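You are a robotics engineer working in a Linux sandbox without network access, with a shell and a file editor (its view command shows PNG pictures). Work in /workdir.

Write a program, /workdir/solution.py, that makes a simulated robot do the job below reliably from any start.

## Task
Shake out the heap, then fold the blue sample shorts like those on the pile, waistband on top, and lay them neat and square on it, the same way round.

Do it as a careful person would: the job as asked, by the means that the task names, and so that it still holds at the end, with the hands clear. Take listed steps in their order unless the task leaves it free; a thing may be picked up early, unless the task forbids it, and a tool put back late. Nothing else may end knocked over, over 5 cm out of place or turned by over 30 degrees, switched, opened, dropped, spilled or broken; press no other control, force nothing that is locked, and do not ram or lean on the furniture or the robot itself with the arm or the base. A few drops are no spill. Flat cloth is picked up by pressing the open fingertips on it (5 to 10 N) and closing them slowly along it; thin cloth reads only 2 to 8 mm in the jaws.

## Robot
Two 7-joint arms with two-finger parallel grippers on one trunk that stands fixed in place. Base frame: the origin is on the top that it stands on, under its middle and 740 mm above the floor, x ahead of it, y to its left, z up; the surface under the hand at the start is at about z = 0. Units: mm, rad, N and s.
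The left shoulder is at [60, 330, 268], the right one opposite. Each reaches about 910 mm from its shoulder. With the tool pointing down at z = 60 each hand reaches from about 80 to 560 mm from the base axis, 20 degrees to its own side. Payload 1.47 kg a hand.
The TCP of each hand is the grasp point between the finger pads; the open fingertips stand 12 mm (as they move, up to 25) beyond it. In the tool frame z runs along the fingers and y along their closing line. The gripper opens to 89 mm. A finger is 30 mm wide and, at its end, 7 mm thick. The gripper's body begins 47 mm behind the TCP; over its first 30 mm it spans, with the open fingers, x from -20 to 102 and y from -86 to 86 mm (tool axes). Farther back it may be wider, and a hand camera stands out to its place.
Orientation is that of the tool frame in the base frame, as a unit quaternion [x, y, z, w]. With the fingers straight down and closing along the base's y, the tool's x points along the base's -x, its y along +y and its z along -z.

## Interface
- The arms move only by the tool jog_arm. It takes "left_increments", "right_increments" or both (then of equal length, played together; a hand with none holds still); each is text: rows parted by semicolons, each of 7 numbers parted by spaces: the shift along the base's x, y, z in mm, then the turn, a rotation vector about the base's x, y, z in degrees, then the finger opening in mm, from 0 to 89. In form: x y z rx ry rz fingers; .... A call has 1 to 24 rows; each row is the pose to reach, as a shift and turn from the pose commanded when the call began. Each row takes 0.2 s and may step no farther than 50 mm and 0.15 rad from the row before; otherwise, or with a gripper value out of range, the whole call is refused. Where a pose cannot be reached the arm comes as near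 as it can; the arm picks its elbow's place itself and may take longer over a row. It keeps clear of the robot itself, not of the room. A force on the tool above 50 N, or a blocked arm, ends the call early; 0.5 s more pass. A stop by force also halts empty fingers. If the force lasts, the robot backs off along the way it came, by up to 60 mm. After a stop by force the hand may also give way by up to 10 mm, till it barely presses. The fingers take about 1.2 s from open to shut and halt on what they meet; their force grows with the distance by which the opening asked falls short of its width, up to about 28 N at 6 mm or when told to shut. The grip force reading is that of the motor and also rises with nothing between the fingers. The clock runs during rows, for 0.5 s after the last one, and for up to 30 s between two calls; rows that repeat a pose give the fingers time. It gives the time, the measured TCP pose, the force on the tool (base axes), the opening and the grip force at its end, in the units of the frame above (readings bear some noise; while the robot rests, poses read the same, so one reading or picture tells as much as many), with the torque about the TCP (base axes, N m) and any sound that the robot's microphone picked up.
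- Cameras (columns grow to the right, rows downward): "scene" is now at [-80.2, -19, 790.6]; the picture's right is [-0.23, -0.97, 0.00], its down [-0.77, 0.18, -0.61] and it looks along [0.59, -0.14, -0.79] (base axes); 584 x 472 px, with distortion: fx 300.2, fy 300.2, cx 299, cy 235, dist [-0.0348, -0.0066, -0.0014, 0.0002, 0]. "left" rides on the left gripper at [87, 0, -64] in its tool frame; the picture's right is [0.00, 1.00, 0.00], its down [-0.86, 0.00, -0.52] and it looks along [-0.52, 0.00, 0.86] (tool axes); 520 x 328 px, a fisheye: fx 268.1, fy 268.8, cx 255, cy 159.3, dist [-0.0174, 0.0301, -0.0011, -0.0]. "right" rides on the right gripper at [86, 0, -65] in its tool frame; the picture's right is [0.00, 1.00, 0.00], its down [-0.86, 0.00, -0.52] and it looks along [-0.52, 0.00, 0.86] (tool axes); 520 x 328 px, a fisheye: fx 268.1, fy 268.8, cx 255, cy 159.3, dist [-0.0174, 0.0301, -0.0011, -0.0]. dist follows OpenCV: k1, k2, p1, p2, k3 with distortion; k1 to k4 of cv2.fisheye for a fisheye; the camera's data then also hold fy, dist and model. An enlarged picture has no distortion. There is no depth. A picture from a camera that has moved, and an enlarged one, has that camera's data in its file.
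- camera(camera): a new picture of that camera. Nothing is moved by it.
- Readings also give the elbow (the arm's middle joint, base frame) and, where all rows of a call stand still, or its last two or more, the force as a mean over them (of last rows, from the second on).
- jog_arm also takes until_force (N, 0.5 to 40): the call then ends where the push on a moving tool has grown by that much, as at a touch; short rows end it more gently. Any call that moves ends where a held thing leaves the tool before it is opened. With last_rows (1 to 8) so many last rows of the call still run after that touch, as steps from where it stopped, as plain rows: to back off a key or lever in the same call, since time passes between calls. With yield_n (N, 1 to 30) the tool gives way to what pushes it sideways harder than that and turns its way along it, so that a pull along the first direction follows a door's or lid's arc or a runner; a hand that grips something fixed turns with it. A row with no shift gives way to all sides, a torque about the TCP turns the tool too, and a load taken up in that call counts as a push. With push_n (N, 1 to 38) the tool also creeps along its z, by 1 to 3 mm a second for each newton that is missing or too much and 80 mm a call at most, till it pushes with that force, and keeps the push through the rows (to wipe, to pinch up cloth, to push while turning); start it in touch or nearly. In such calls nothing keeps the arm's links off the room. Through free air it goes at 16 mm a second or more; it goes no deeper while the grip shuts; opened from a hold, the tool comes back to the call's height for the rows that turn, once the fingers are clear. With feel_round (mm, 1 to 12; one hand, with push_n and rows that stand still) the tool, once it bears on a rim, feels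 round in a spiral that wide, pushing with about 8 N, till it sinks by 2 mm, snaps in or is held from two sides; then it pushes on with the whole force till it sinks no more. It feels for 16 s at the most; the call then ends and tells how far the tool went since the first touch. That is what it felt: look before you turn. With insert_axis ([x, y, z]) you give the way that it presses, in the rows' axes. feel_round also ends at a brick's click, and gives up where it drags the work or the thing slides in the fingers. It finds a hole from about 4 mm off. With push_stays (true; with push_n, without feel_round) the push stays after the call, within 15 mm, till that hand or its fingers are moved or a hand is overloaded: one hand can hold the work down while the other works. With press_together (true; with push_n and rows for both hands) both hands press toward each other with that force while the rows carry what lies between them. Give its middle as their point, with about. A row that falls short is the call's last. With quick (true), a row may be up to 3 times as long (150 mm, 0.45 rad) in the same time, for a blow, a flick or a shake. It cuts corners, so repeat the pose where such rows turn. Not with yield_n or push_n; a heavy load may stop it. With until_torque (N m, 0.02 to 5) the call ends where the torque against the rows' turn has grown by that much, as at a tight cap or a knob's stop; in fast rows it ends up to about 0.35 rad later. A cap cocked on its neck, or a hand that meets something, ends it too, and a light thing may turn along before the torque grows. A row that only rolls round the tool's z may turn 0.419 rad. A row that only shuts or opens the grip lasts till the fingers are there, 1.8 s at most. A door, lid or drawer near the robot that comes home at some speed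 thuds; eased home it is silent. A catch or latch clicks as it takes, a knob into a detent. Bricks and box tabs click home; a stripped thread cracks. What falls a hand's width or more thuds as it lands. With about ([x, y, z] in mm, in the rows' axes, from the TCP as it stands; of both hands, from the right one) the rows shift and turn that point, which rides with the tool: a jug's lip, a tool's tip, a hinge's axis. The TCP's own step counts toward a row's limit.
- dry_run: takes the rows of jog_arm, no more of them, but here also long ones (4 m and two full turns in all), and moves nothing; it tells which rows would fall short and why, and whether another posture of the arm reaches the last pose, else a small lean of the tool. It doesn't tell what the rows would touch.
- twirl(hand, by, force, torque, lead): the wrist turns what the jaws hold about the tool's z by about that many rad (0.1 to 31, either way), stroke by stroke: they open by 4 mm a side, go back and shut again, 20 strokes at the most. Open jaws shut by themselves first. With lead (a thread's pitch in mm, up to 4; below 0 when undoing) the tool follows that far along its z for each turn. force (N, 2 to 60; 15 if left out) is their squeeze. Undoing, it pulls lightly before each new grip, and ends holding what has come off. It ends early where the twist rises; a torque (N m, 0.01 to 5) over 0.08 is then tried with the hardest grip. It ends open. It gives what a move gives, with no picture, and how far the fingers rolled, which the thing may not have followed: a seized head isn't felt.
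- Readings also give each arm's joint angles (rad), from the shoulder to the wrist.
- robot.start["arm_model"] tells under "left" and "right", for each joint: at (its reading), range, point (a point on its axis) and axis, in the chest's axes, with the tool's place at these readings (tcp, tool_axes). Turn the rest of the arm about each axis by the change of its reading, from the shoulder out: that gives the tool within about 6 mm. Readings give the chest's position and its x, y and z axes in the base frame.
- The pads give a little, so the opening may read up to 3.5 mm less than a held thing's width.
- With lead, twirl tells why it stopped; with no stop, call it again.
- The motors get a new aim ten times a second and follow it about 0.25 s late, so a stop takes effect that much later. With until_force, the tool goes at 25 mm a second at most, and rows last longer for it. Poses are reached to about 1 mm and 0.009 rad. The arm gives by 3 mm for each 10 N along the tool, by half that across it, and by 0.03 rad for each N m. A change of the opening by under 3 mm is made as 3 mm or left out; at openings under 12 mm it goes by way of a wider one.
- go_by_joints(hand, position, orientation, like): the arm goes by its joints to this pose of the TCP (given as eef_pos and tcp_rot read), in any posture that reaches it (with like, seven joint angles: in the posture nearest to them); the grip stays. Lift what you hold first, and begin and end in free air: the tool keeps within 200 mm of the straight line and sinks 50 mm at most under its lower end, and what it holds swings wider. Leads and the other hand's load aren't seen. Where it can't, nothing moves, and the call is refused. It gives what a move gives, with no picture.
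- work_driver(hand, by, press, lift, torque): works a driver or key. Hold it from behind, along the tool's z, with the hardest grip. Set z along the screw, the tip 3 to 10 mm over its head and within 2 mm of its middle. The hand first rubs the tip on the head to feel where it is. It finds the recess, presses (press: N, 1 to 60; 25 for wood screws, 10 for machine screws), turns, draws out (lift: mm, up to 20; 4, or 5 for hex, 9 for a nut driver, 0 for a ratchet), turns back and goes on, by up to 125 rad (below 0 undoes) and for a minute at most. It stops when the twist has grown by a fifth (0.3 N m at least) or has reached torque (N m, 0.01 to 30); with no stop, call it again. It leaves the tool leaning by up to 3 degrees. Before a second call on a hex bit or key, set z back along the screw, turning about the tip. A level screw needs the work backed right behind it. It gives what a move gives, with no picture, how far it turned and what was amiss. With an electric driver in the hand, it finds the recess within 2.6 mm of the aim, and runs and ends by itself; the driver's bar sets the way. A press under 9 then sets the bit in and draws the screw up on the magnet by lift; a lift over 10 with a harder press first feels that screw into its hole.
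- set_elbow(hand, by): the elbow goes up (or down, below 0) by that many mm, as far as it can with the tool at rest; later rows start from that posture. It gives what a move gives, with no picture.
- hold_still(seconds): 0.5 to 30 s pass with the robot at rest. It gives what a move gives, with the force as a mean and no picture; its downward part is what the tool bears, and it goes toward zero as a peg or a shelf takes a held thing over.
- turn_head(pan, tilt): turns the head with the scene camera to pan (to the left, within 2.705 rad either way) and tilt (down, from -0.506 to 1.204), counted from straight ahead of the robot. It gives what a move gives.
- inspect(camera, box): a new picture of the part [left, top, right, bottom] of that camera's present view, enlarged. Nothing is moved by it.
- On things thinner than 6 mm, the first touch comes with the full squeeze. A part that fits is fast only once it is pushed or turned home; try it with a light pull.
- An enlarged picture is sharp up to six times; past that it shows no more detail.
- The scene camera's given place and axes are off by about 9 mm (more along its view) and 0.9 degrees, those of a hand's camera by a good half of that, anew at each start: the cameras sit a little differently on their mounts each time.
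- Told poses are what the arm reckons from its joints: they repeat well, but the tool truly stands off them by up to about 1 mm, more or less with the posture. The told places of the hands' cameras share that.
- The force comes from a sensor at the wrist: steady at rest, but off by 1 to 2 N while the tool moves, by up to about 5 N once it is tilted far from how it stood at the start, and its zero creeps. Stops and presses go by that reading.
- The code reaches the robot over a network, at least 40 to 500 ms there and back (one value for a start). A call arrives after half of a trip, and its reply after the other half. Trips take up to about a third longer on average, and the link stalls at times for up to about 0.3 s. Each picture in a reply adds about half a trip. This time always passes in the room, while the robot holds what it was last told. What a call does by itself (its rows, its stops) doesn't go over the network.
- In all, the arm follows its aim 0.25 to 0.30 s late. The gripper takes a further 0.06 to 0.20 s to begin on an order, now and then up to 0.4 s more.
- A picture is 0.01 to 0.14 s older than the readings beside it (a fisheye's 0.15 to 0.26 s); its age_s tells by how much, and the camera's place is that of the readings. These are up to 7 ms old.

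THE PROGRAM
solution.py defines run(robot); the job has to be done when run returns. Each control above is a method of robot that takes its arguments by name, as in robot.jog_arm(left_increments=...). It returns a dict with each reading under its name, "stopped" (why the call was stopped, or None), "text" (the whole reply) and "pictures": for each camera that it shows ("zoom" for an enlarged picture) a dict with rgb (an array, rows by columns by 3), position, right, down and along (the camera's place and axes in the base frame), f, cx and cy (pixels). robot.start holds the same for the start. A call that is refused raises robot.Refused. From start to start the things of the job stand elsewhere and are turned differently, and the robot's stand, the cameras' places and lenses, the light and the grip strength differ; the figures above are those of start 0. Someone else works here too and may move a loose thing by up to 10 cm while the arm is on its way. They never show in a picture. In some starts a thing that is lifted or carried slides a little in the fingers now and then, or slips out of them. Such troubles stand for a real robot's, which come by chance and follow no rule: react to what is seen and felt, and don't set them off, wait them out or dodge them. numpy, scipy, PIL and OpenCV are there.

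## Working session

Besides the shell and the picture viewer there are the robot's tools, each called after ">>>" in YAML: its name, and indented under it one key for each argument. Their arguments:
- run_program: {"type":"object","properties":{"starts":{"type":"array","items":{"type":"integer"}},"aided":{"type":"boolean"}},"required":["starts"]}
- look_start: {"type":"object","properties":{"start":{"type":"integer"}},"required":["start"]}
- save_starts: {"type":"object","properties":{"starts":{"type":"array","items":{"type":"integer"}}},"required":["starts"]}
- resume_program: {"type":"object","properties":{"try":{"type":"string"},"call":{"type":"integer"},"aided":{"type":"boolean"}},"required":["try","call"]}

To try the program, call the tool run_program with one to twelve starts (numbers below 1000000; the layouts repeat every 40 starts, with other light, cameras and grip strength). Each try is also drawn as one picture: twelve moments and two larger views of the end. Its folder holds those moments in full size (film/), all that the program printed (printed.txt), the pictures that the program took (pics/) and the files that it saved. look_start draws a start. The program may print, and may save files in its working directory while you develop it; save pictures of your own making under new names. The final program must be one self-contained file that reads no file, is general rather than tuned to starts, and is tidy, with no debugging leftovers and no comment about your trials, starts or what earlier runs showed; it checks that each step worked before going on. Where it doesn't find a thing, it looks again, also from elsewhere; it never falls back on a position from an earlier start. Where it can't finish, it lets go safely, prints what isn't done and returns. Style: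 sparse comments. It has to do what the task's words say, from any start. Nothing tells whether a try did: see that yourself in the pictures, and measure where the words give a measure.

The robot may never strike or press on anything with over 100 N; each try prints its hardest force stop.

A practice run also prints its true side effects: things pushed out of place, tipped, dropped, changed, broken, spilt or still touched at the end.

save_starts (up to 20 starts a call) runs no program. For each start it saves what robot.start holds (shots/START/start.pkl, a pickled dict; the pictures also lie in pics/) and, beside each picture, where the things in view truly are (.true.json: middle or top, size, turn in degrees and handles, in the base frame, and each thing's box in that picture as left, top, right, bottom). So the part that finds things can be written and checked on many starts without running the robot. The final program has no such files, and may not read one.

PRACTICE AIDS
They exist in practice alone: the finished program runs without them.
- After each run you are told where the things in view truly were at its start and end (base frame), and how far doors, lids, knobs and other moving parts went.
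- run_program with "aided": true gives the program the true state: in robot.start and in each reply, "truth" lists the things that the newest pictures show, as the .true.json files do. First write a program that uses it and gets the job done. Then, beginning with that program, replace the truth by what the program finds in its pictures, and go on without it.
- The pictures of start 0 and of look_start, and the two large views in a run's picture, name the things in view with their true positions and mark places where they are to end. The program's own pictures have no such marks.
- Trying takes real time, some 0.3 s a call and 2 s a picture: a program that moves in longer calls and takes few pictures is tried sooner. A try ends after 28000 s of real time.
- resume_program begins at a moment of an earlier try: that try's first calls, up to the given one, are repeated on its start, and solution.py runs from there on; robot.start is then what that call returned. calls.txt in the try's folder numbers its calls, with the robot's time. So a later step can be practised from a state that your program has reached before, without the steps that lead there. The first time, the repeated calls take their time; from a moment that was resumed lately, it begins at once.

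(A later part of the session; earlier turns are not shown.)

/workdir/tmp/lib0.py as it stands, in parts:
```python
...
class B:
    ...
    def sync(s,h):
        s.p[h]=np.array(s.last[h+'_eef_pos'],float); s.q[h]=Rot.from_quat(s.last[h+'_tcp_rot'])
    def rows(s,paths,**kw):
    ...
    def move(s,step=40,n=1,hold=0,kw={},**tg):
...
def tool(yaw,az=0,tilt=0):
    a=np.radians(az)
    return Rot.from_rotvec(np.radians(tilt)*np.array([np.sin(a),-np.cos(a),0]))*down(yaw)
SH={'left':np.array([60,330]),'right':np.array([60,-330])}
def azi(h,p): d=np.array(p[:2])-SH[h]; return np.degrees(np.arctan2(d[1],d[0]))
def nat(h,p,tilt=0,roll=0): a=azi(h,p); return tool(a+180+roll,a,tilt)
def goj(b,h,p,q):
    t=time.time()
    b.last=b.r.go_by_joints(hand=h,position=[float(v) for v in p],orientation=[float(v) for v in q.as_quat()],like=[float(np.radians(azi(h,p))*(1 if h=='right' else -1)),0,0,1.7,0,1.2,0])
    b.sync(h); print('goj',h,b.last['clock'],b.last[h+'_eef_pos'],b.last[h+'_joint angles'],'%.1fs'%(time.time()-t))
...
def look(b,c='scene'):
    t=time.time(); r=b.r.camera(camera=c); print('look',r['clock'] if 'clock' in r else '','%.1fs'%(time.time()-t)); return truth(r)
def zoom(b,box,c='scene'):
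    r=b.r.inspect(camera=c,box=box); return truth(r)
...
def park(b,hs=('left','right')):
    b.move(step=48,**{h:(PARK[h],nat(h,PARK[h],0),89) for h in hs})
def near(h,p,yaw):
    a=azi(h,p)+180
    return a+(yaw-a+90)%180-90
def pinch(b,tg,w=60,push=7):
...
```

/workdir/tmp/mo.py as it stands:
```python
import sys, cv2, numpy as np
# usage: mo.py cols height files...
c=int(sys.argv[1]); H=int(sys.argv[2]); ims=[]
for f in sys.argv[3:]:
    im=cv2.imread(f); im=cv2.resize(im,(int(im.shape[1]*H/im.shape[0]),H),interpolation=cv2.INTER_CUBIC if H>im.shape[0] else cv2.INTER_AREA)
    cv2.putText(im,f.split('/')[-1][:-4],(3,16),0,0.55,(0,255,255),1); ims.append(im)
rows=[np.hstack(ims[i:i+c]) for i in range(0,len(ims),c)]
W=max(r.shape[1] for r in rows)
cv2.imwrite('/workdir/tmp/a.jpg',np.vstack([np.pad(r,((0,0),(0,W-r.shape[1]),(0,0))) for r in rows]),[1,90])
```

View /workdir/tmp/a.jpg

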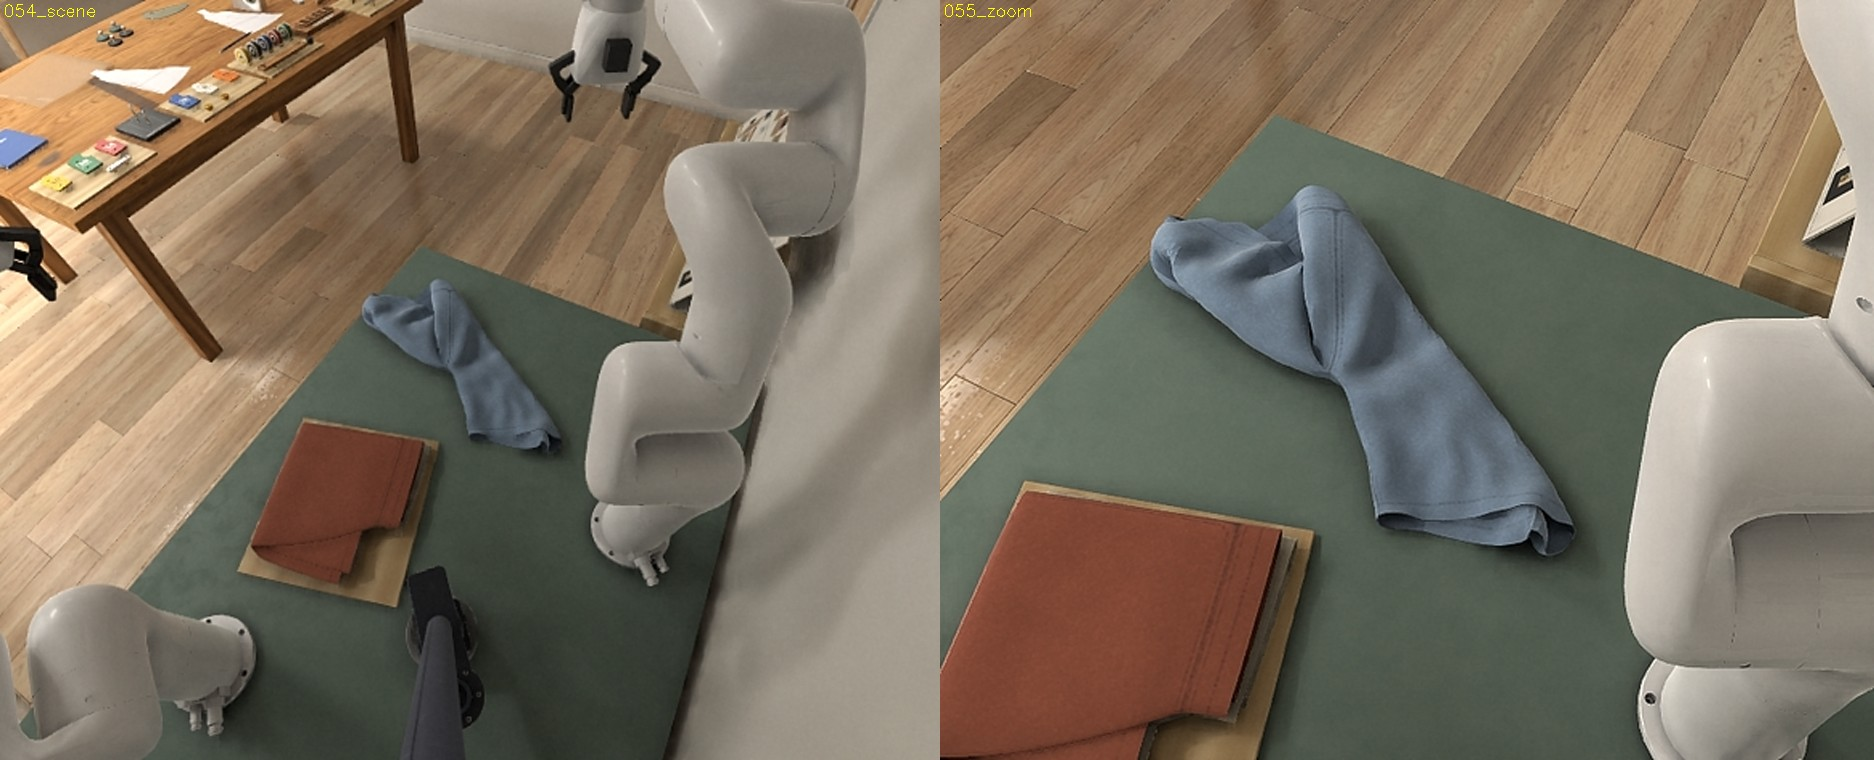

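```bash
cd /workdir; cat >> tmp/lib0.py <<'E'
def tiltfor(h,p,lim=600):
    r=np.hypot(*(np.array(p[:2])-SH[h]))
    for t in range(0,95,3):
        a=np.radians(t)
        if np.hypot(r-247*np.sin(a)-76*np.cos(a),p[2]-268+247*np.cos(a)-76*np.sin(a))<lim: break
    return t
def ori(h,p,d,lim=600): return tool(near(h,p,d-90),azi(h,p),tiltfor(h,p,lim))
E
cat tmp/lib0.py > solution.py; cat >> solution.py <<'E'
K=np.array([817,-157.]); e1=np.array([-.7071,.7071]); e2=np.array([-.7071,-.7071])
def T(a,c,z): return np.r_[K+a*e1+c*e2,z]
def run(robot):
    b=B(robot)
    pinch(b,{'left':([672,-42],30,15),'right':([243,-250],30,0)})
    look(b)
    b.move(left=(b.p['left']+[-30,0,150],None,0),right=(b.p['right']+[30,0,150],None,0))
    pl,pr=T(450,200,520),T(0,200,520)
    b.move(left=(pl,ori('left',pl,135),0),right=(pr,ori('right',pr,135),0))
    robot.turn_head(pan=-0.3,tilt=0.75)
    look(b); zoom(b,[150,60,450,340])
    b.rows({h:[(b.p[h]+np.r_[e2*x,z],b.q[h],0) for x,z in ((-40,-60),(0,40),(40,-60),(0,40),(-40,-60),(0,40),(0,0),(0,0))] for h in ('left','right')},quick=True)
    look(b); zoom(b,[150,60,450,340])
    for c,z in ((60,500),(60,420),(470,40)):
        pl,pr=T(470,c,z),T(10,c,z)
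        b.move(left=(pl,ori('left',pl,135),0),right=(pr,ori('right',pr,135),0))
    b.move(left=(None,None,60),right=(None,None,60))
    b.move(left=(b.p['left']+[0,0,200],None,60),right=(b.p['right']+[0,0,200],None,60))
    park(b)
    robot.turn_head(pan=-0.3,tilt=0.98)
    t=look(b); zoom(b,[180,120,420,340])
E
```

```text
(no output)
```

>>> resume_program:
  try: "007_start0"
  call: 42
  aided: true

```text
start 0: the program ran to its end; ended at 124 s after 23 calls; force stops 0; side effects: none; picture: runs/008_start0/film.png
truly, at the start (base frame, mm): blue sample shorts middle [486.0, -188.0, 32.0], its own corners (two of the hem, then the upper outer ends) [[429.0, -188.0, 1.0], [538.0, -258.0, 2.0], [548.0, -199.0, 2.0], [459.0, -96.0, 1.0]], the middle of its top edge [565.0, -115.0, 4.0], 23% lying open; folded shorts middle [239.0, 113.0, 30.0], turned 153.0 degrees; folded shorts middle [242.0, 105.0, 14.0], turned 151.0 degrees; sample board middle [241.0, 107.0, 3.0], turned 152.0 degrees; graded nest leaflet middle [541.0, -827.0, 120.0], turned 135.0 degrees
truly, at the end (base frame, mm): blue sample shorts middle [361.0, -5.0, 27.0], its own corners (two of the hem, then the upper outer ends) [[169.0, -180.0, 21.0], [467.0, -1.0, 1.0], [444.0, 122.0, 2.0], [349.0, 63.0, 40.0]], the middle of its top edge [392.0, 129.0, 58.0], 40% lying open; folded shorts middle [239.0, 113.0, 30.0], turned 153.0 degrees; folded shorts middle [242.0, 105.0, 14.0], turned 151.0 degrees; graded nest leaflet middle [541.0, -827.0, 120.0], turned 135.0 degrees; sample board middle [241.0, 107.0, 3.0], turned 152.0 degrees

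  truth {'centre': [375.0, 37.0, 215.0], 'own_corners': [[358.0, -3.0, 487.0], [351.0, -76.0, 3.0], [396.0, 59.0, 19.0], [434.0, 136.0, 198.0]], 'neck': [471.0, 43.0, 125.0], 'top_z': 511.0, 'lies_open': 0.15}
left t 102.3 cmd [357.  20. 520.] is [357.5, 22.6, 515.6] F [0.7, 0.5, -2.0] w 3.5 28.1 None 16.9s
right t 102.3 cmd [ 676. -298.  520.] is [675.0, -298.7, 520.5] F [-0.3, 0.4, 0.0] w 0.0 22.5 None 16.9s
look  1.5s
  truth {'centre': [376.0, 34.0, 213.0], 'own_corners': [[359.0, -3.0, 488.0], [358.0, -43.0, 4.0], [390.0, 62.0, 18.0], [464.0, 110.0, 197.0]], 'neck': [452.0, 10.0, 120.0], 'top_z': 511.0, 'lies_open': 0.15}
  truth {'centre': [375.0, 33.0, 213.0], 'own_corners': [[359.0, -3.0, 488.0], [358.0, -43.0, 4.0], [389.0, 60.0, 18.0], [450.0, 112.0, 193.0]], 'neck': [450.0, 6.0, 120.0], 'top_z': 511.0, 'lies_open': 0.14}
left t 107.6 cmd [442. 133. 500.] is [442.8, 135.5, 495.3] F [0.1, -0.3, -1.9] w 3.5 28.1 None 18.2s
right t 107.6 cmd [ 768. -192.  500.] is [767.1, -192.1, 499.3] F [-0.3, 0.2, -0.3] w 0.0 22.7 None 18.2s
left t 108.7 cmd [442. 133. 420.] is [442.8, 136.1, 415.1] F [0.4, 0.5, -0.9] w 3.5 28.1 None 3.8s
right t 108.7 cmd [ 768. -192.  420.] is [766.9, -192.2, 419.7] F [-0.3, 0.5, -0.4] w 0.0 23.2 None 3.8s
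left t 114.5 cmd [ 152. -157.   40.] is [152.9, -154.0, 35.3] F [1.6, 1.5, 1.7] w 3.1 27.9 None 23.4s
right t 114.5 cmd [ 478. -482.   40.] is [477.2, -481.9, 39.8] F [-0.3, 0.3, -0.3] w 0.0 22.9 None 23.4s
left t 116.2 cmd [ 152. -157.   40.] is [152.4, -153.6, 34.7] F [0.3, 0.2, -0.4] w 60.1 0.1 None 5.7s
right t 116.2 cmd [ 478. -482.   40.] is [476.6, -481.7, 40.3] F [-0.2, 0.3, 0.0] w 60.1 0.1 None 5.7s
left t 117.5 cmd [ 152. -157.  240.] is [152.6, -153.9, 122.0] F [0.5, 0.1, -0.1] w 60.1 0.0 None 3.5s
right t 117.5 cmd [ 478. -482.  240.] is [476.9, -482.1, 160.3] F [-0.2, 0.2, -0.1] w 60.1 0.1 None 3.5s
left t 122.7 cmd [450. 400. 380.] is [449.9, 402.5, 262.1] F [0.3, 0.1, -0.1] w 88.9 0.1 None 2.7s
right t 122.7 cmd [ 620. -450.  380.] is [619.2, -449.4, 300.2] F [-0.2, 0.7, 0.5] w 88.9 0.1 None 2.7s
look  0.8s
  truth {'centre': [361.0, -5.0, 27.0], 'own_corners': [[169.0, -180.0, 21.0], [467.0, -1.0, 1.0], [444.0, 122.0, 2.0], [349.0, 63.0, 40.0]], 'neck': [392.0, 129.0, 58.0], 'top_z': 84.0, 'lies_open': 0.4}
  truth {'centre': [361.0, -5.0, 27.0], 'own_corners': [[169.0, -180.0, 21.0], [467.0, -1.0, 1.0], [444.0, 122.0, 2.0], [349.0, 63.0, 40.0]], 'neck': [392.0, 129.0, 58.0], 'top_z': 84.0, 'lies_open': 0.4}
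```

```bash
cd /workdir; cut -c1-220 runs/008_start0/printed.txt | head -30; python3 tmp/mo.py 3 500 $(ls runs/008_start0/pics/*.png | tail -7)
```

```text
left t 70.3 cmd [672. -42. 110.] is [602.0, 83.8, 187.9] F [0.1, -2.5, -0.8] w 59.7 0.0 stopped in row 10 (right hand): the arm was blocked (forearm on something outside); the commanded pose is now the measured one 2.0s
right t 70.3 cmd [ 243. -250.  110.] is [353.2, -308.6, 187.6] F [0.2, 0.4, -0.3] w 60.1 0.0 stopped in row 10 (right hand): the arm was blocked (forearm on something outside); the commanded pose is now the measured one 
left t 71.9 cmd [672. -42.  38.] is [605.2, 88.7, 189.7] F [0.5, 0.4, -0.2] w 59.7 0.0 stopped in row 1 (right hand): the arm was blocked (forearm on something outside); the commanded pose is now the measured one 1.6s
right t 71.9 cmd [ 243. -250.   38.] is [354.2, -309.3, 188.2] F [-0.1, 0.1, 0.0] w 60.1 0.0 stopped in row 1 (right hand): the arm was blocked (forearm on something outside); the commanded pose is now the measured one 1
left t 81.1 cmd [672. -42.   5.] is [664.1, -26.4, 29.4] F [1.1, 0.8, 1.9] w 60.1 0.1 stopped in row 22 (left hand): the force on the tool changed by as much as was asked; the commanded pose now lies on the row's line, a
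right t 82.9 cmd [ 243. -250.    5.] is [353.7, -311.8, 187.8] F [-0.2, 0.3, -0.1] w 60.1 0.0 stopped in row 1 (right hand): the arm was blocked (forearm on something outside); the commanded pose is now the measured one 
left t 92.2 cmd [664. -26.  29.] is [664.5, -29.7, 30.3] F [-0.4, -0.4, 7.4] w 7.0 5.0 None 40.7s
right t 92.2 cmd [ 354. -312.  188.] is [353.5, -313.0, 107.9] F [-0.1, 0.2, 0.0] w 0.0 23.0 None 40.7s
look  2.2s
  truth {'centre': [515.0, -146.0, 16.0], 'own_corners': [[693.0, -38.0, 11.0], [225.0, -258.0, 10.0], [586.0, -173.0, 14.0], [637.0, -114.0, 2.0]], 'neck': [643.0, -152.0, 23.0], 'top_z': 53.0, 'lies_open': 0.41}
left t 94.4 cmd [634. -30. 180.] is [634.5, -27.0, 175.5] F [0.4, 0.1, -0.7] w 3.9 27.9 None 8.1s
right t 94.4 cmd [ 384. -313.  258.] is [383.0, -313.1, 257.9] F [-0.1, 0.3, -0.2] w 0.0 23.3 None 8.1s
left t 97.6 cmd [357.  20. 520.] is [357.7, 23.1, 514.5] F [0.5, 0.3, -1.3] w 3.5 27.6 None 12.2s
right t 97.6 cmd [ 676. -298.  520.] is [675.2, -298.2, 520.3] F [-0.1, 0.2, -0.1] w 0.0 22.7 None 12.2s
look  1.5s
  truth {'centre': [373.0, 36.0, 214.0], 'own_corners': [[358.0, -3.0, 487.0], [351.0, -76.0, 3.0], [392.0, 60.0, 19.0], [435.0, 127.0, 196.0]], 'neck': [467.0, 31.0, 124.0], 'top_z': 511.0, 'lies_open': 0.15}
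  truth {'centre': [375.0, 37.0, 215.0], 'own_corners': [[358.0, -3.0, 487.0], [351.0, -76.0, 3.0], [396.0, 59.0, 19.0], [434.0, 136.0, 198.0]], 'neck': [471.0, 43.0, 125.0], 'top_z': 511.0, 'lies_open': 0.15}
left t 102.3 cmd [357.  20. 520.] is [357.5, 22.6, 515.6] F [0.7, 0.5, -2.0] w 3.5 28.1 None 16.9s
right t 102.3 cmd [ 676. -298.  520.] is [675.0, -298.7, 520.5] F [-0.3, 0.4, 0.0] w 0.0 22.5 None 16.9s
look  1.5s
  truth {'centre': [376.0, 34.0, 213.0], 'own_corners': [[359.0, -3.0, 488.0], [358.0, -43.0, 4.0], [390.0, 62.0, 18.0], [464.0, 110.0, 197.0]], 'neck': [452.0, 10.0, 120.0], 'top_z': 511.0, 'lies_open': 0.15}
  truth {'centre': [375.0, 33.0, 213.0], 'own_corners': [[359.0, -3.0, 488.0], [358.0, -43.0, 4.0], [389.0, 60.0, 18.0], [450.0, 112.0, 193.0]], 'neck': [450.0, 6.0, 120.0], 'top_z': 511.0, 'lies_open': 0.14}
left t 107.6 cmd [442. 133. 500.] is [442.8, 135.5, 495.3] F [0.1, -0.3, -1.9] w 3.5 28.1 None 18.2s
right t 107.6 cmd [ 768. -192.  500.] is [767.1, -192.1, 499.3] F [-0.3, 0.2, -0.3] w 0.0 22.7 None 18.2s
left t 108.7 cmd [442. 133. 420.] is [442.8, 136.1, 415.1] F [0.4, 0.5, -0.9] w 3.5 28.1 None 3.8s
right t 108.7 cmd [ 768. -192.  420.] is [766.9, -192.2, 419.7] F [-0.3, 0.5, -0.4] w 0.0 23.2 None 3.8s
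left t 114.5 cmd [ 152. -157.   40.] is [152.9, -154.0, 35.3] F [1.6, 1.5, 1.7] w 3.1 27.9 None 23.4s
right t 114.5 cmd [ 478. -482.   40.] is [477.2, -481.9, 39.8] F [-0.3, 0.3, -0.3] w 0.0 22.9 None 23.4s
left t 116.2 cmd [ 152. -157.   40.] is [152.4, -153.6, 34.7] F [0.3, 0.2, -0.4] w 60.1 0.1 None 5.7s
right t 116.2 cmd [ 478. -482.   40.] is [476.6, -481.7, 40.3] F [-0.2, 0.3, 0.0] w 60.1 0.1 None 5.7s
```

View /workdir/tmp/a.jpg

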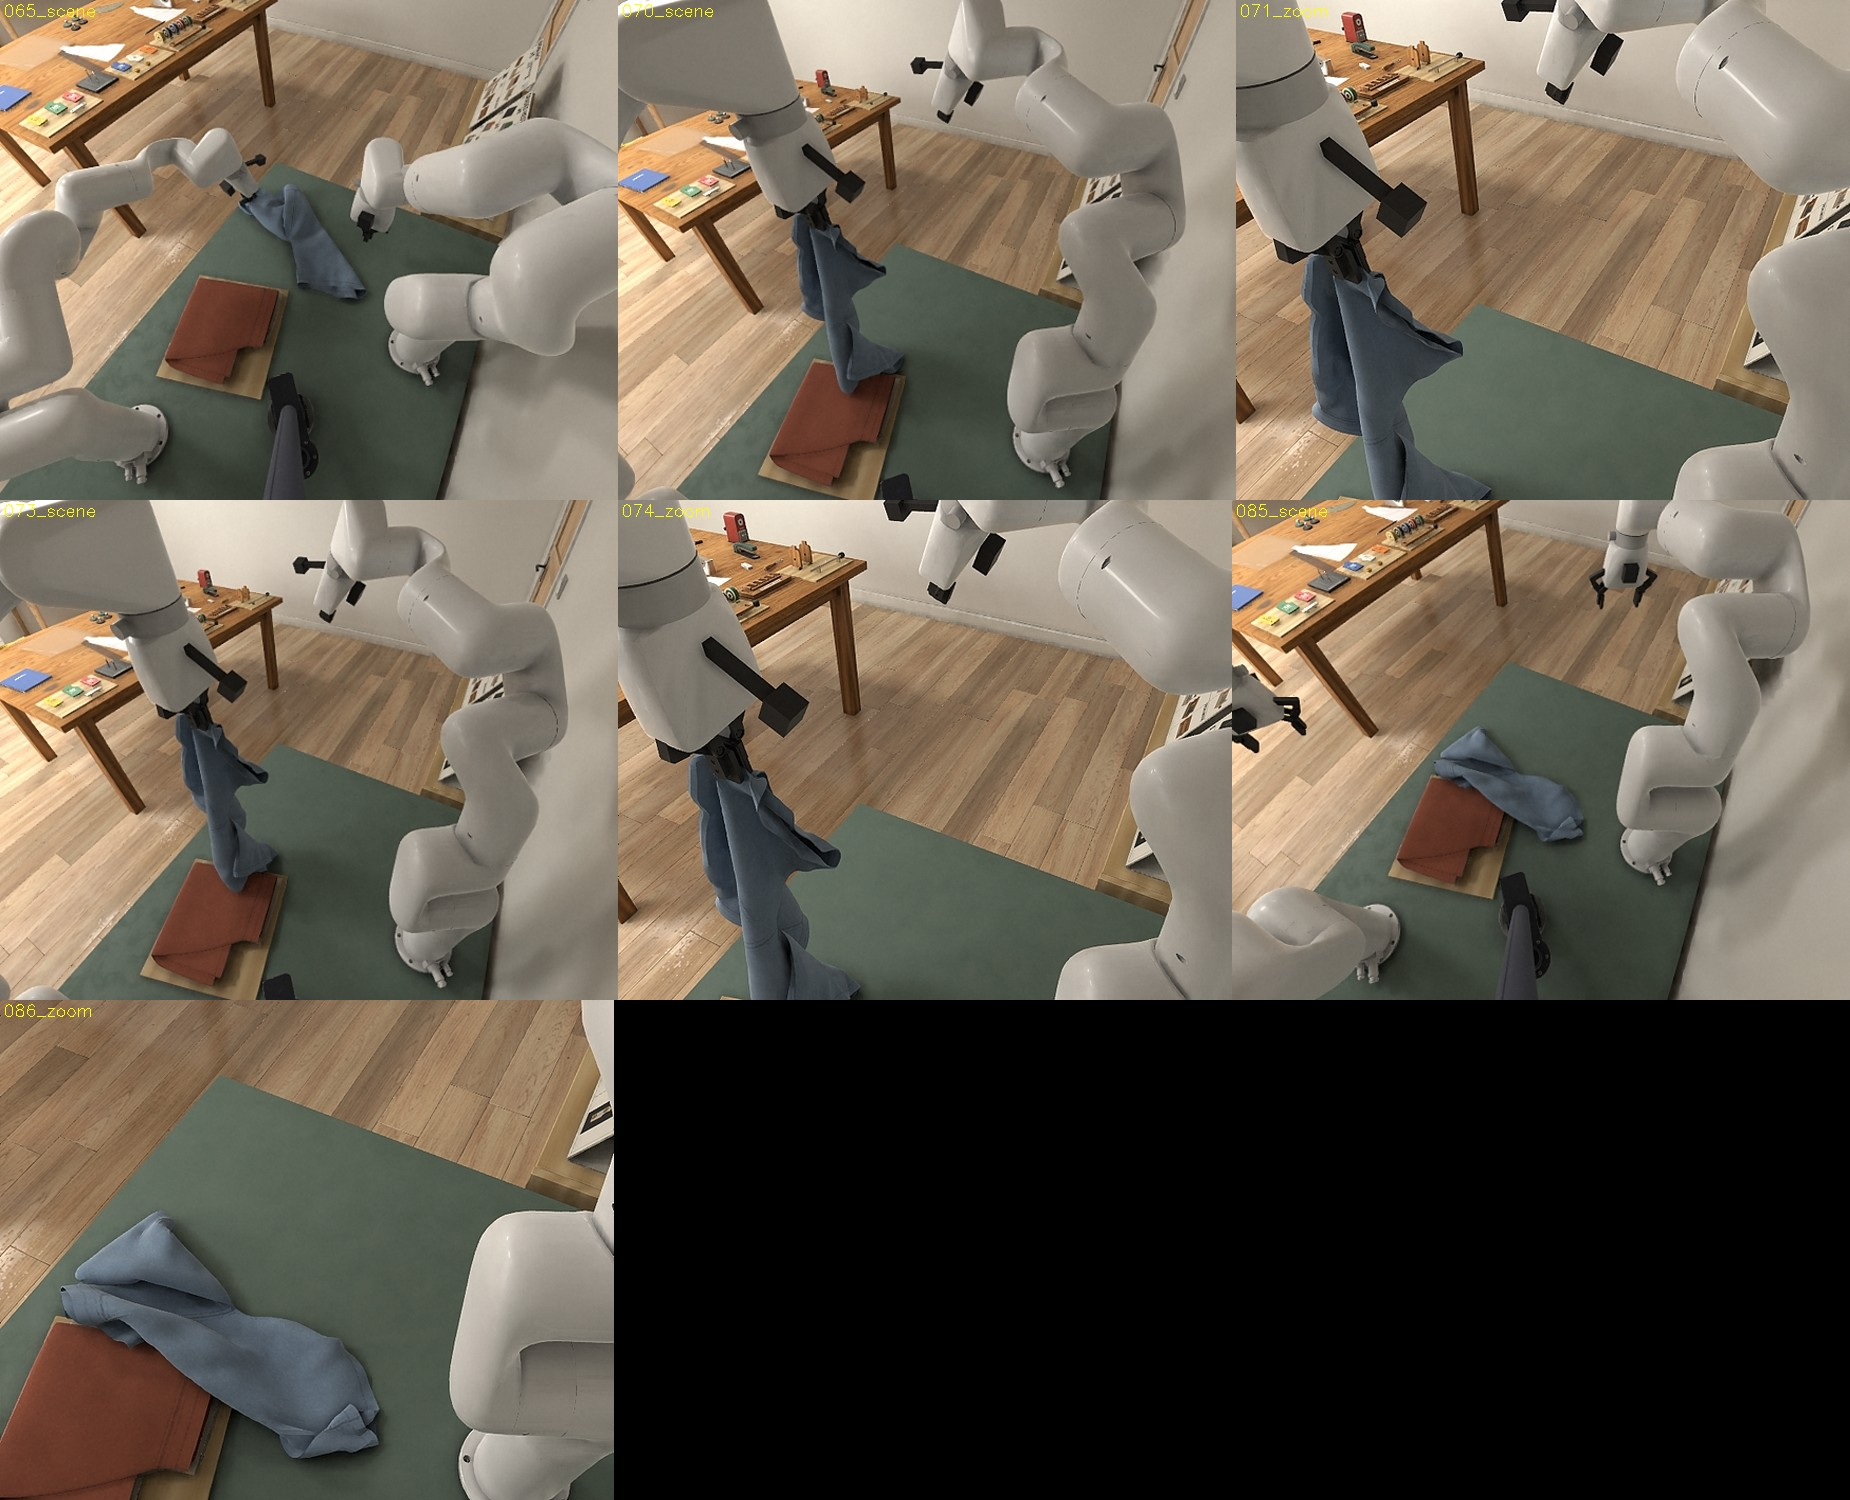

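```bash
cd /workdir; cat tmp/lib0.py > solution.py; cat >> solution.py <<'E'
def rep(b,h):
    r=b.last; print('   J',r[h+'_joint angles'],'elbow',r[h+'_elbow'])
    ex=[l for l in r['text'].split('\n') if not l.startswith(('left_','right_','chest','head','clock','left joints','right joints'))]
    if ex: print('   ',ex)
def run(robot):
    b=B(robot)
    p=[600,-400,330]
    b.move(right=(p,None,89)); rep(b,'right')
    goj(b,'right',p,nat('right',p)); rep(b,'right')
    p=[450,400,380]; goj(b,'left',p,nat('left',p))
    for p,roll in (([600,-300,200],0),([500,-300,200],0),([400,-300,200],0),([600,-300,200],0),([600,-300,200],80),([500,-300,200],80),([400,-300,200],80),([600,-300,200],80),([600,-300,200],-80),([500,-300,200],-80),([400,-300,200],-80),([600,-300,200],0)):
        b.move(right=(p,nat('right',p,0,roll),89)); rep(b,'right')
    b.last=robot.set_elbow(hand='right',by=-40); rep(b,'right'); print(b.last['text'])
    robot.camera(camera='scene')
    print(robot.dry_run(right_increments='-300 50 0 0 0 0 89; 400 0 0 0 0 0 89')['text'])
    p=[450,-250,200]
    b.last=robot.go_by_joints(hand='right',position=p,orientation=list(nat('right',p).as_quat()),like=[-0.6,0,0.9,2.1,0,1.2,0]); b.sync('right'); rep(b,'right')
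    for p,roll in (([400,-250,200],0),([300,-250,150],0),([250,-250,150],0),([300,-150,150],0),([600,-300,200],0),([400,-250,200],0)):
        b.move(right=(p,nat('right',p,0,roll),89)); rep(b,'right')
E
```

```text
(no output)
```

>>> run_program:
  starts: [1,2]
  aided: true

```text
start 1: the program ran to its end; ended at 53 s after 25 calls; force stops 0; side effects: none; picture: runs/009_start1/film.png
truly, at the start (base frame, mm): blue sample shorts middle [524.0, -144.0, 28.0], its own corners (two of the hem, then the upper outer ends) [[550.0, -163.0, 1.0], [476.0, -102.0, 1.0], [492.0, -101.0, 15.0], [528.0, -96.0, 1.0]], the middle of its top edge [455.0, -100.0, 41.0], 24% lying open; folded shorts middle [234.0, 145.0, 30.0], turned 150.0 degrees; folded shorts middle [236.0, 137.0, 14.0], turned 148.0 degrees; sample board middle [236.0, 139.0, 3.0], turned 149.0 degrees; graded nest leaflet middle [578.0, -790.0, 120.0], turned 135.0 degrees
truly, at the end (base frame, mm): blue sample shorts middle [524.0, -144.0, 28.0], its own corners (two of the hem, then the upper outer ends) [[550.0, -163.0, 1.0], [476.0, -102.0, 1.0], [492.0, -101.0, 15.0], [528.0, -96.0, 1.0]], the middle of its top edge [455.0, -100.0, 41.0], 24% lying open
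: 3']
right t 43.8 cmd [ 400. -250.  200.] is [400.1, -249.8, 200.0] F [0.1, -0.1, 0.2] w 88.9 0.1 None 0.7s
   J [-0.447, -0.476, 0.625, 2.496, 0.314, 1.056, -0.265] elbow [-14.0, -261.0, 547.9]
    ['hardest press of base, trunk or arm so far: 54 N', 'stops so far: 3']
right t 45.5 cmd [ 300. -250.  150.] is [382.5, -248.0, 190.3] F [-0.1, 0.0, 0.0] w 88.9 0.0 stopped in row 3 (right hand): the arm was blocked (forearm on something outside); the commanded pose is now the measured one 1.0s
   J [-0.511, -0.564, 0.7, 2.553, 0.405, 1.072, -0.34] elbow [-31.1, -241.0, 537.0]
    ['the right forearm leant on something, up to 44 N', 'hardest press of base, trunk or arm so far: 54 N', 'stops so far: 4', 'stopped in row 3 (right hand): the arm was blocked (forearm on something outside); the commanded pose is now the measured one']
right t 47.3 cmd [ 250. -250.  150.] is [362.7, -246.3, 182.8] F [0.0, 0.0, 0.4] w 88.9 0.1 stopped in row 3 (right hand): the arm was blocked (forearm on something outside); the commanded pose is now the measured one 1.6s
   J [-0.559, -0.67, 0.761, 2.606, 0.494, 1.114, -0.429] elbow [-50.2, -219.0, 520.8]
    ['the right forearm leant on something, up to 52 N', 'hardest press of base, trunk or arm so far: 54 N', 'stops so far: 5', 'stopped in row 3 (right hand): the arm was blocked (forearm on something outside); the commanded pose is now the measured one']
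right t 49.2 cmd [ 300. -150.  150.] is [340.5, -210.3, 170.9] F [-0.2, 0.1, 0.1] w 88.9 0.0 stopped in row 3 (right hand): the arm was blocked (forearm on something outside); the commanded pose is now the measured one 0.9s
   J [-0.522, -0.768, 0.862, 2.644, 0.606, 1.143, -0.524] elbow [-75.2, -206.0, 502.2]
    ['the right forearm leant on something, up to 29 N', 'hardest press of base, trunk or arm so far: 54 N', 'stops so far: 6', 'stopped in row 3 (right hand): the arm was blocked (forearm on something outside); the commanded pose is now the measured one']
right t 51.3 cmd [ 600. -300.  200.] is [600.1, -299.6, 199.9] F [0.0, 0.1, 0.4] w 88.9 0.1 None 1.4s
   J [-0.848, 0.475, 1.073, 1.772, -0.447, 1.171, 0.305] elbow [198.0, -417.0, 517.0]
    ['hardest press of base, trunk or arm so far: 54 N', 'stops so far: 6']
right t 53.4 cmd [ 400. -250.  200.] is [400.0, -250.1, 199.9] F [-0.1, 0.1, 0.2] w 88.9 0.1 None 1.7s
   J [-0.785, -0.635, 0.902, 2.47, 0.536, 1.155, -0.459] elbow [-14.9, -196.3, 523.0]
    ['hardest press of base, trunk or arm so far: 54 N', 'stops so far: 6']

start 2: the program ran to its end; ended at 54 s after 25 calls; force stops 0; side effects: none; picture: runs/009_start2/film.png
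truly, at the start (base frame, mm): blue sample shorts middle [317.0, -167.0, 28.0], its own corners (two of the hem, then the upper outer ends) [[313.0, -135.0, 1.0], [321.0, -231.0, 1.0], [310.0, -221.0, 15.0], [281.0, -198.0, 1.0]], the middle of its top edge [335.0, -247.0, 41.0], 24% lying open
truly, at the end (base frame, mm): blue sample shorts middle [317.0, -167.0, 28.0], its own corners (two of the hem, then the upper outer ends) [[313.0, -135.0, 1.0], [321.0, -231.0, 1.0], [310.0, -221.0, 15.0], [281.0, -198.0, 1.0]], the middle of its top edge [335.0, -247.0, 41.0], 24% lying open; folded shorts middle [375.0, 301.0, 30.0], turned 92.0 degrees; folded shorts middle [370.0, 295.0, 14.0], turned 90.0 degrees; sample board middle [371.0, 296.0, 3.0], turned 91.0 degrees
.8, 0.0] w 88.7 0.1 None 0.7s
   J [0.143, -0.415, -0.051, 2.532, -0.028, 1.018, 1.426] elbow [-9.0, -343.0, 556.9]
right t 36.7 cmd [ 600. -300.  200.] is [600.3, -300.0, 199.8] F [-0.6, -0.3, -0.5] w 88.7 0.0 None 1.6s
   J [0.164, 0.26, -0.119, 1.798, 0.031, 1.084, -0.019] elbow [184.9, -316.1, 538.0]
   J [1.075, 0.593, -1.255, 1.775, 0.602, 1.222, -0.401] elbow [187.9, -197.8, 502.1]
clock: 38.6
left_eef_pos: [449.8, 399.9, 379.7]
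left_tcp_rot: [0.996, 0.089, 0.001, 0.0]
left_contact_force: [0.0, -0.1, -0.2]
left_torque: [0.0, -0.01, 0.0]
left_width: 88.7
left_grip_force: 0.1
left_joint angles: [-0.152, -0.264, -0.021, 1.88, -0.005, 1.524, 0.005]
left_elbow: [34.2, 327.1, 565.0]
right_eef_pos: [599.2, -299.6, 200.1]
right_tcp_rot: [1.0, 0.026, 0.003, 0.0]
right_contact_force: [-0.3, -0.1, 0.3]
right_torque: [0.02, -0.03, 0.02]
right_width: 88.7
right_grip_force: 0.1
right_joint angles: [1.075, 0.593, -1.255, 1.775, 0.602, 1.222, -0.401]
right_elbow: [187.9, -197.8, 502.1]
chest position: [0.1, -0.0, 267.9]
chest axes: [[1.0, 0.0, 0.0], [0.0, 1.0, 0.0], [0.0, 0.0, 1.0]]
head pan, tilt: [-0.365, 1.044]
right hand would fall short: row 2 (row 2: the arm is stretched; short by 242.0 mm and 0.0 rad; no clear posture reaches the last pose from here)
   J [-0.538, -0.272, 0.698, 2.34, 0.211, 1.023, -0.171] elbow [43.0, -279.9, 560.8]
right t 43.4 cmd [ 400. -250.  200.] is [400.5, -250.5, 200.5] F [-0.1, -0.2, -0.1] w 88.7 0.1 None 0.7s
   J [-0.449, -0.473, 0.625, 2.489, 0.305, 1.061, -0.262] elbow [-13.1, -260.9, 548.3]
right t 44.8 cmd [ 300. -250.  150.] is [300.6, -251.4, 150.5] F [-0.2, -0.4, -0.3] w 88.7 0.0 None 0.8s
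   J [-0.232, -0.813, 0.564, 2.852, 0.454, 1.063, -0.38] elbow [-111.0, -261.0, 501.1]
right t 46.0 cmd [ 250. -250.  150.] is [250.5, -250.9, 151.0] F [-0.8, -0.7, -0.1] w 88.7 0.1 None 1.3s
   J [-0.098, -1.077, 0.511, 2.969, 0.469, 1.225, -0.403] elbow [-173.1, -281.1, 446.9]
right t 48.0 cmd [ 300. -150.  150.] is [300.8, -151.1, 150.5] F [-0.6, -0.2, -0.1] w 88.7 0.0 None 1.1s
   J [-0.113, -0.656, 0.749, 2.716, 0.508, 0.998, -0.417] elbow [-83.1, -277.9, 523.9]
right t 51.4 cmd [ 600. -300.  200.] is [599.9, -300.3, 200.7] F [-0.3, -0.1, -0.3] w 88.7 0.1 None 1.7s
   J [-0.576, 0.33, 0.717, 1.791, -0.244, 1.11, 0.166] elbow [189.9, -373.0, 532.9]
right t 53.4 cmd [ 400. -250.  200.] is [400.4, -250.0, 200.8] F [0.0, 0.0, 0.0] w 88.7 0.0 None 1.7s
   J [-0.483, -0.48, 0.656, 2.484, 0.323, 1.072, -0.274] elbow [-12.0, -256.1, 546.9]
```

```bash
cd /workdir; for s in 1 2; do grep -E "cmd|  J|goj|leant" runs/009_start$s/printed.txt | cut -c1-150 | sed 's/ F \[.*w / /'; echo; done; python3 tmp/mo.py 2 700 runs/009_start[12]/pics/0[1-9]*scene.png
```

```text
right t 2.9 cmd [ 600. -400.  330.] is [599.6, -401.5, 330.5] 88.9 0.1 None 1.3s
   J [-0.387, 0.243, 0.304, 1.454, -0.072, 1.456, 3.056] elbow [176.1, -360.1, 539.9]
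goj right 7.9 [600.3, -400.4, 329.9] [-0.148, 0.239, 0.024, 1.45, -0.007, 1.456, 0.007] 2.3s
   J [-0.148, 0.239, 0.024, 1.45, -0.007, 1.456, 0.007] elbow [179.1, -347.0, 540.0]
goj left 11.5 [449.5, 399.9, 380.3] [-0.173, -0.265, -0.003, 1.88, -0.002, 1.525, 0.003] 2.4s
right t 13.1 cmd [ 600. -300.  200.] is [599.7, -299.4, 199.6] 88.9 0.1 None 0.8s
   J [-0.04, 0.257, 0.106, 1.803, -0.028, 1.08, 0.019] elbow [184.9, -329.0, 538.0]
right t 14.3 cmd [ 500. -300.  200.] is [499.0, -299.7, 200.0] 88.9 0.2 None 1.2s
   J [-0.045, -0.072, 0.112, 2.204, 0.012, 1.002, -0.007] elbow [92.0, -326.0, 563.9]
right t 16.3 cmd [ 400. -300.  200.] is [458.4, -287.5, 197.5] 3 (right hand): the arm was blocked (forea
   J [-0.026, -0.195, 0.126, 2.339, 0.03, 0.997, -0.005] elbow [54.9, -323.1, 566.0]
    ['the right forearm leant on something, up to 47 N', 'stops so far: 1', 'stopped in row 3 (right hand): the arm was blocked (forearm on something 
right t 17.9 cmd [ 600. -300.  200.] is [600.1, -300.7, 199.3] 88.9 0.0 None 0.8s
   J [-0.04, 0.26, 0.105, 1.799, -0.03, 1.084, 0.016] elbow [186.2, -330.0, 538.0]
right t 20.5 cmd [ 600. -300.  200.] is [600.0, -299.8, 200.3] 88.9 0.1 None 1.2s
   J [-0.169, 0.264, 0.248, 1.799, -0.07, 1.084, -1.351] elbow [186.1, -338.0, 538.1]
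right t 22.5 cmd [ 500. -300.  200.] is [500.2, -299.8, 199.7] 88.9 0.1 None 1.6s
   J [-0.187, -0.065, 0.25, 2.196, 0.021, 1.009, -1.41] elbow [93.9, -322.9, 563.9]
right t 24.9 cmd [ 400. -300.  200.] is [448.8, -286.4, 198.0] 3 (right hand): the arm was blocked (forear
   J [-0.159, -0.232, 0.257, 2.367, 0.07, 1.004, -1.429] elbow [43.8, -314.1, 565.0]
    ['the right forearm leant on something, up to 55 N', 'hardest press of base, trunk or arm so far: 54 N', 'stops so far: 2', 'stopped in row 3 (rig
right t 27.1 cmd [ 600. -300.  200.] is [598.5, -300.4, 199.8] 88.9 0.0 None 1.1s
   J [-0.162, 0.26, 0.241, 1.805, -0.068, 1.084, -1.354] elbow [184.7, -338.1, 537.9]
right t 31.7 cmd [ 600. -300.  200.] is [598.5, -300.4, 199.8] 88.9 0.1 None 2.7s
   J [0.105, 0.253, -0.056, 1.805, 0.019, 1.082, 1.382] elbow [183.9, -319.9, 539.1]
right t 33.1 cmd [ 500. -300.  200.] is [498.8, -300.1, 199.8] 88.9 0.2 None 0.8s
   J [0.117, -0.07, -0.049, 2.204, -0.002, 1.002, 1.4] elbow [92.1, -329.0, 564.0]
right t 35.0 cmd [ 400. -300.  200.] is [466.1, -289.5, 197.2] 3 (right hand): the arm was blocked (forea
   J [0.127, -0.169, -0.026, 2.316, -0.007, 0.995, 1.419] elbow [63.2, -330.7, 566.0]
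    ['the right forearm leant on something, up to 48 N', 'hardest press of base, trunk or arm so far: 54 N', 'stops so far: 3', 'stopped in row 3 (rig
right t 37.7 cmd [ 600. -300.  200.] is [600.0, -300.2, 200.0] 88.9 0.1 None 1.4s
   J [0.079, 0.26, -0.026, 1.794, 0.005, 1.089, -0.002] elbow [185.9, -321.1, 538.0]
   J [1.059, 0.59, -1.241, 1.765, 0.595, 1.229, -0.398] elbow [190.1, -199.9, 502.0]
   J [-0.543, -0.269, 0.705, 2.335, 0.199, 1.026, -0.164] elbow [44.0, -281.0, 561.0]
right t 43.8 cmd [ 400. -250.  200.] is [400.1, -249.8, 200.0] 88.9 0.1 None 0.7s
   J [-0.447, -0.476, 0.625, 2.496, 0.314, 1.056, -0.265] elbow [-14.0, -261.0, 547.9]
right t 45.5 cmd [ 300. -250.  150.] is [382.5, -248.0, 190.3] 3 (right hand): the arm was blocked (forea
   J [-0.511, -0.564, 0.7, 2.553, 0.405, 1.072, -0.34] elbow [-31.1, -241.0, 537.0]
    ['the right forearm leant on something, up to 44 N', 'hardest press of base, trunk or arm so far: 54 N', 'stops so far: 4', 'stopped in row 3 (rig
right t 47.3 cmd [ 250. -250.  150.] is [362.7, -246.3, 182.8] 3 (right hand): the arm was blocked (forear
   J [-0.559, -0.67, 0.761, 2.606, 0.494, 1.114, -0.429] elbow [-50.2, -219.0, 520.8]
    ['the right forearm leant on something, up to 52 N', 'hardest press of base, trunk or arm so far: 54 N', 'stops so far: 5', 'stopped in row 3 (rig
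right t 49.2 cmd [ 300. -150.  150.] is [340.5, -210.3, 170.9] 3 (right hand): the arm was blocked (forea
   J [-0.522, -0.768, 0.862, 2.644, 0.606, 1.143, -0.524] elbow [-75.2, -206.0, 502.2]
    ['the right forearm leant on something, up to 29 N', 'hardest press of base, trunk or arm so far: 54 N', 'stops so far: 6', 'stopped in row 3 (rig
right t 51.3 cmd [ 600. -300.  200.] is [600.1, -299.6, 199.9] 88.9 0.1 None 1.4s
   J [-0.848, 0.475, 1.073, 1.772, -0.447, 1.171, 0.305] elbow [198.0, -417.0, 517.0]
right t 53.4 cmd [ 400. -250.  200.] is [400.0, -250.1, 199.9] 88.9 0.1 None 1.7s
   J [-0.785, -0.635, 0.902, 2.47, 0.536, 1.155, -0.459] elbow [-14.9, -196.3, 523.0]

right t 2.0 cmd [ 600. -400.  330.] is [600.4, -400.3, 329.6] 88.7 0.1 None 1.0s
   J [-0.374, 0.248, 0.291, 1.45, -0.07, 1.457, 3.06] elbow [178.1, -360.1, 540.0]
goj right 6.4 [600.2, -399.8, 330.2] [-0.178, 0.237, 0.059, 1.45, -0.014, 1.456, 0.007] 2.1s
   J [-0.178, 0.237, 0.059, 1.45, -0.014, 1.456, 0.007] elbow [179.0, -347.9, 540.1]
goj left 9.8 [449.6, 400.1, 379.7] [-0.152, -0.262, -0.021, 1.876, -0.005, 1.531, 0.007] 2.5s
right t 11.6 cmd [ 600. -300.  200.] is [599.7, -300.4, 199.2] 88.7 0.1 None 0.9s
   J [-0.068, 0.257, 0.138, 1.805, -0.044, 1.079, 0.033] elbow [185.0, -331.1, 538.0]
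right t 12.9 cmd [ 500. -300.  200.] is [499.4, -300.3, 199.8] 88.7 0.1 None 1.3s
   J [-0.075, -0.07, 0.141, 2.206, 0.007, 0.998, 0.002] elbow [92.0, -325.0, 564.0]
right t 14.9 cmd [ 400. -300.  200.] is [401.0, -300.5, 200.2] 88.7 0.0 None 1.0s
   J [-0.003, -0.407, 0.084, 2.52, 0.038, 1.026, -0.033] elbow [-8.0, -324.9, 558.2]
right t 16.8 cmd [ 600. -300.  200.] is [600.8, -299.6, 200.1] 88.7 0.0 None 1.0s
   J [-0.017, 0.26, 0.082, 1.798, -0.024, 1.084, 0.019] elbow [186.0, -328.0, 538.1]
right t 19.6 cmd [ 600. -300.  200.] is [600.9, -299.7, 200.4] 88.7 0.1 None 1.9s
   J [-0.148, 0.265, 0.225, 1.794, -0.063, 1.087, -1.349] elbow [187.1, -337.1, 536.9]
right t 21.0 cmd [ 500. -300.  200.] is [499.9, -300.2, 200.2] 88.7 0.2 None 0.8s
   J [-0.168, -0.066, 0.229, 2.197, 0.021, 1.009, -1.407] elbow [93.1, -323.0, 563.9]
right t 22.3 cmd [ 400. -300.  200.] is [400.4, -300.1, 199.8] 88.7 0.1 None 0.7s
   J [-0.129, -0.417, 0.201, 2.524, 0.098, 1.026, -1.471] elbow [-10.0, -309.9, 557.1]
right t 24.8 cmd [ 600. -300.  200.] is [599.1, -300.2, 200.2] 88.7 0.0 None 1.8s
   J [-0.133, 0.262, 0.208, 1.798, -0.058, 1.089, -1.354] elbow [186.1, -335.9, 538.0]
right t 29.7 cmd [ 600. -300.  200.] is [598.8, -300.4, 199.8] 88.7 0.1 None 2.3s
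   J [0.131, 0.255, -0.084, 1.805, 0.023, 1.08, 1.381] elbow [184.1, -317.9, 537.9]
right t 31.8 cmd [ 500. -300.  200.] is [500.2, -300.6, 199.5] 88.7 0.1 None 1.5s
   J [0.145, -0.065, -0.077, 2.199, -0.007, 1.004, 1.407] elbow [92.8, -328.9, 564.0]
right t 33.2 cmd [ 400. -300.  200.] is [399.5, -300.4, 199.6] 88.7 0.1 None 0.7s
   J [0.143, -0.415, -0.051, 2.532, -0.028, 1.018, 1.426] elbow [-9.0, -343.0, 556.9]
right t 36.7 cmd [ 600. -300.  200.] is [600.3, -300.0, 199.8] 88.7 0.0 None 1.6s
   J [0.164, 0.26, -0.119, 1.798, 0.031, 1.084, -0.019] elbow [184.9, -316.1, 538.0]
   J [1.075, 0.593, -1.255, 1.775, 0.602, 1.222, -0.401] elbow [187.9, -197.8, 502.1]
   J [-0.538, -0.272, 0.698, 2.34, 0.211, 1.023, -0.171] elbow [43.0, -279.9, 560.8]
right t 43.4 cmd [ 400. -250.  200.] is [400.5, -250.5, 200.5] 88.7 0.1 None 0.7s
   J [-0.449, -0.473, 0.625, 2.489, 0.305, 1.061, -0.262] elbow [-13.1, -260.9, 548.3]
right t 44.8 cmd [ 300. -250.  150.] is [300.6, -251.4, 150.5] 88.7 0.0 None 0.8s
   J [-0.232, -0.813, 0.564, 2.852, 0.454, 1.063, -0.38] elbow [-111.0, -261.0, 501.1]
right t 46.0 cmd [ 250. -250.  150.] is [250.5, -250.9, 151.0] 88.7 0.1 None 1.3s
   J [-0.098, -1.077, 0.511, 2.969, 0.469, 1.225, -0.403] elbow [-173.1, -281.1, 446.9]
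right t 48.0 cmd [ 300. -150.  150.] is [300.8, -151.1, 150.5] 88.7 0.0 None 1.1s
   J [-0.113, -0.656, 0.749, 2.716, 0.508, 0.998, -0.417] elbow [-83.1, -277.9, 523.9]
right t 51.4 cmd [ 600. -300.  200.] is [599.9, -300.3, 200.7] 88.7 0.1 None 1.7s
   J [-0.576, 0.33, 0.717, 1.791, -0.244, 1.11, 0.166] elbow [189.9, -373.0, 532.9]
right t 53.4 cmd [ 400. -250.  200.] is [400.4, -250.0, 200.8] 88.7 0.0 None 1.7s
   J [-0.483, -0.48, 0.656, 2.484, 0.323, 1.072, -0.274] elbow [-12.0, -256.1, 546.9]
```

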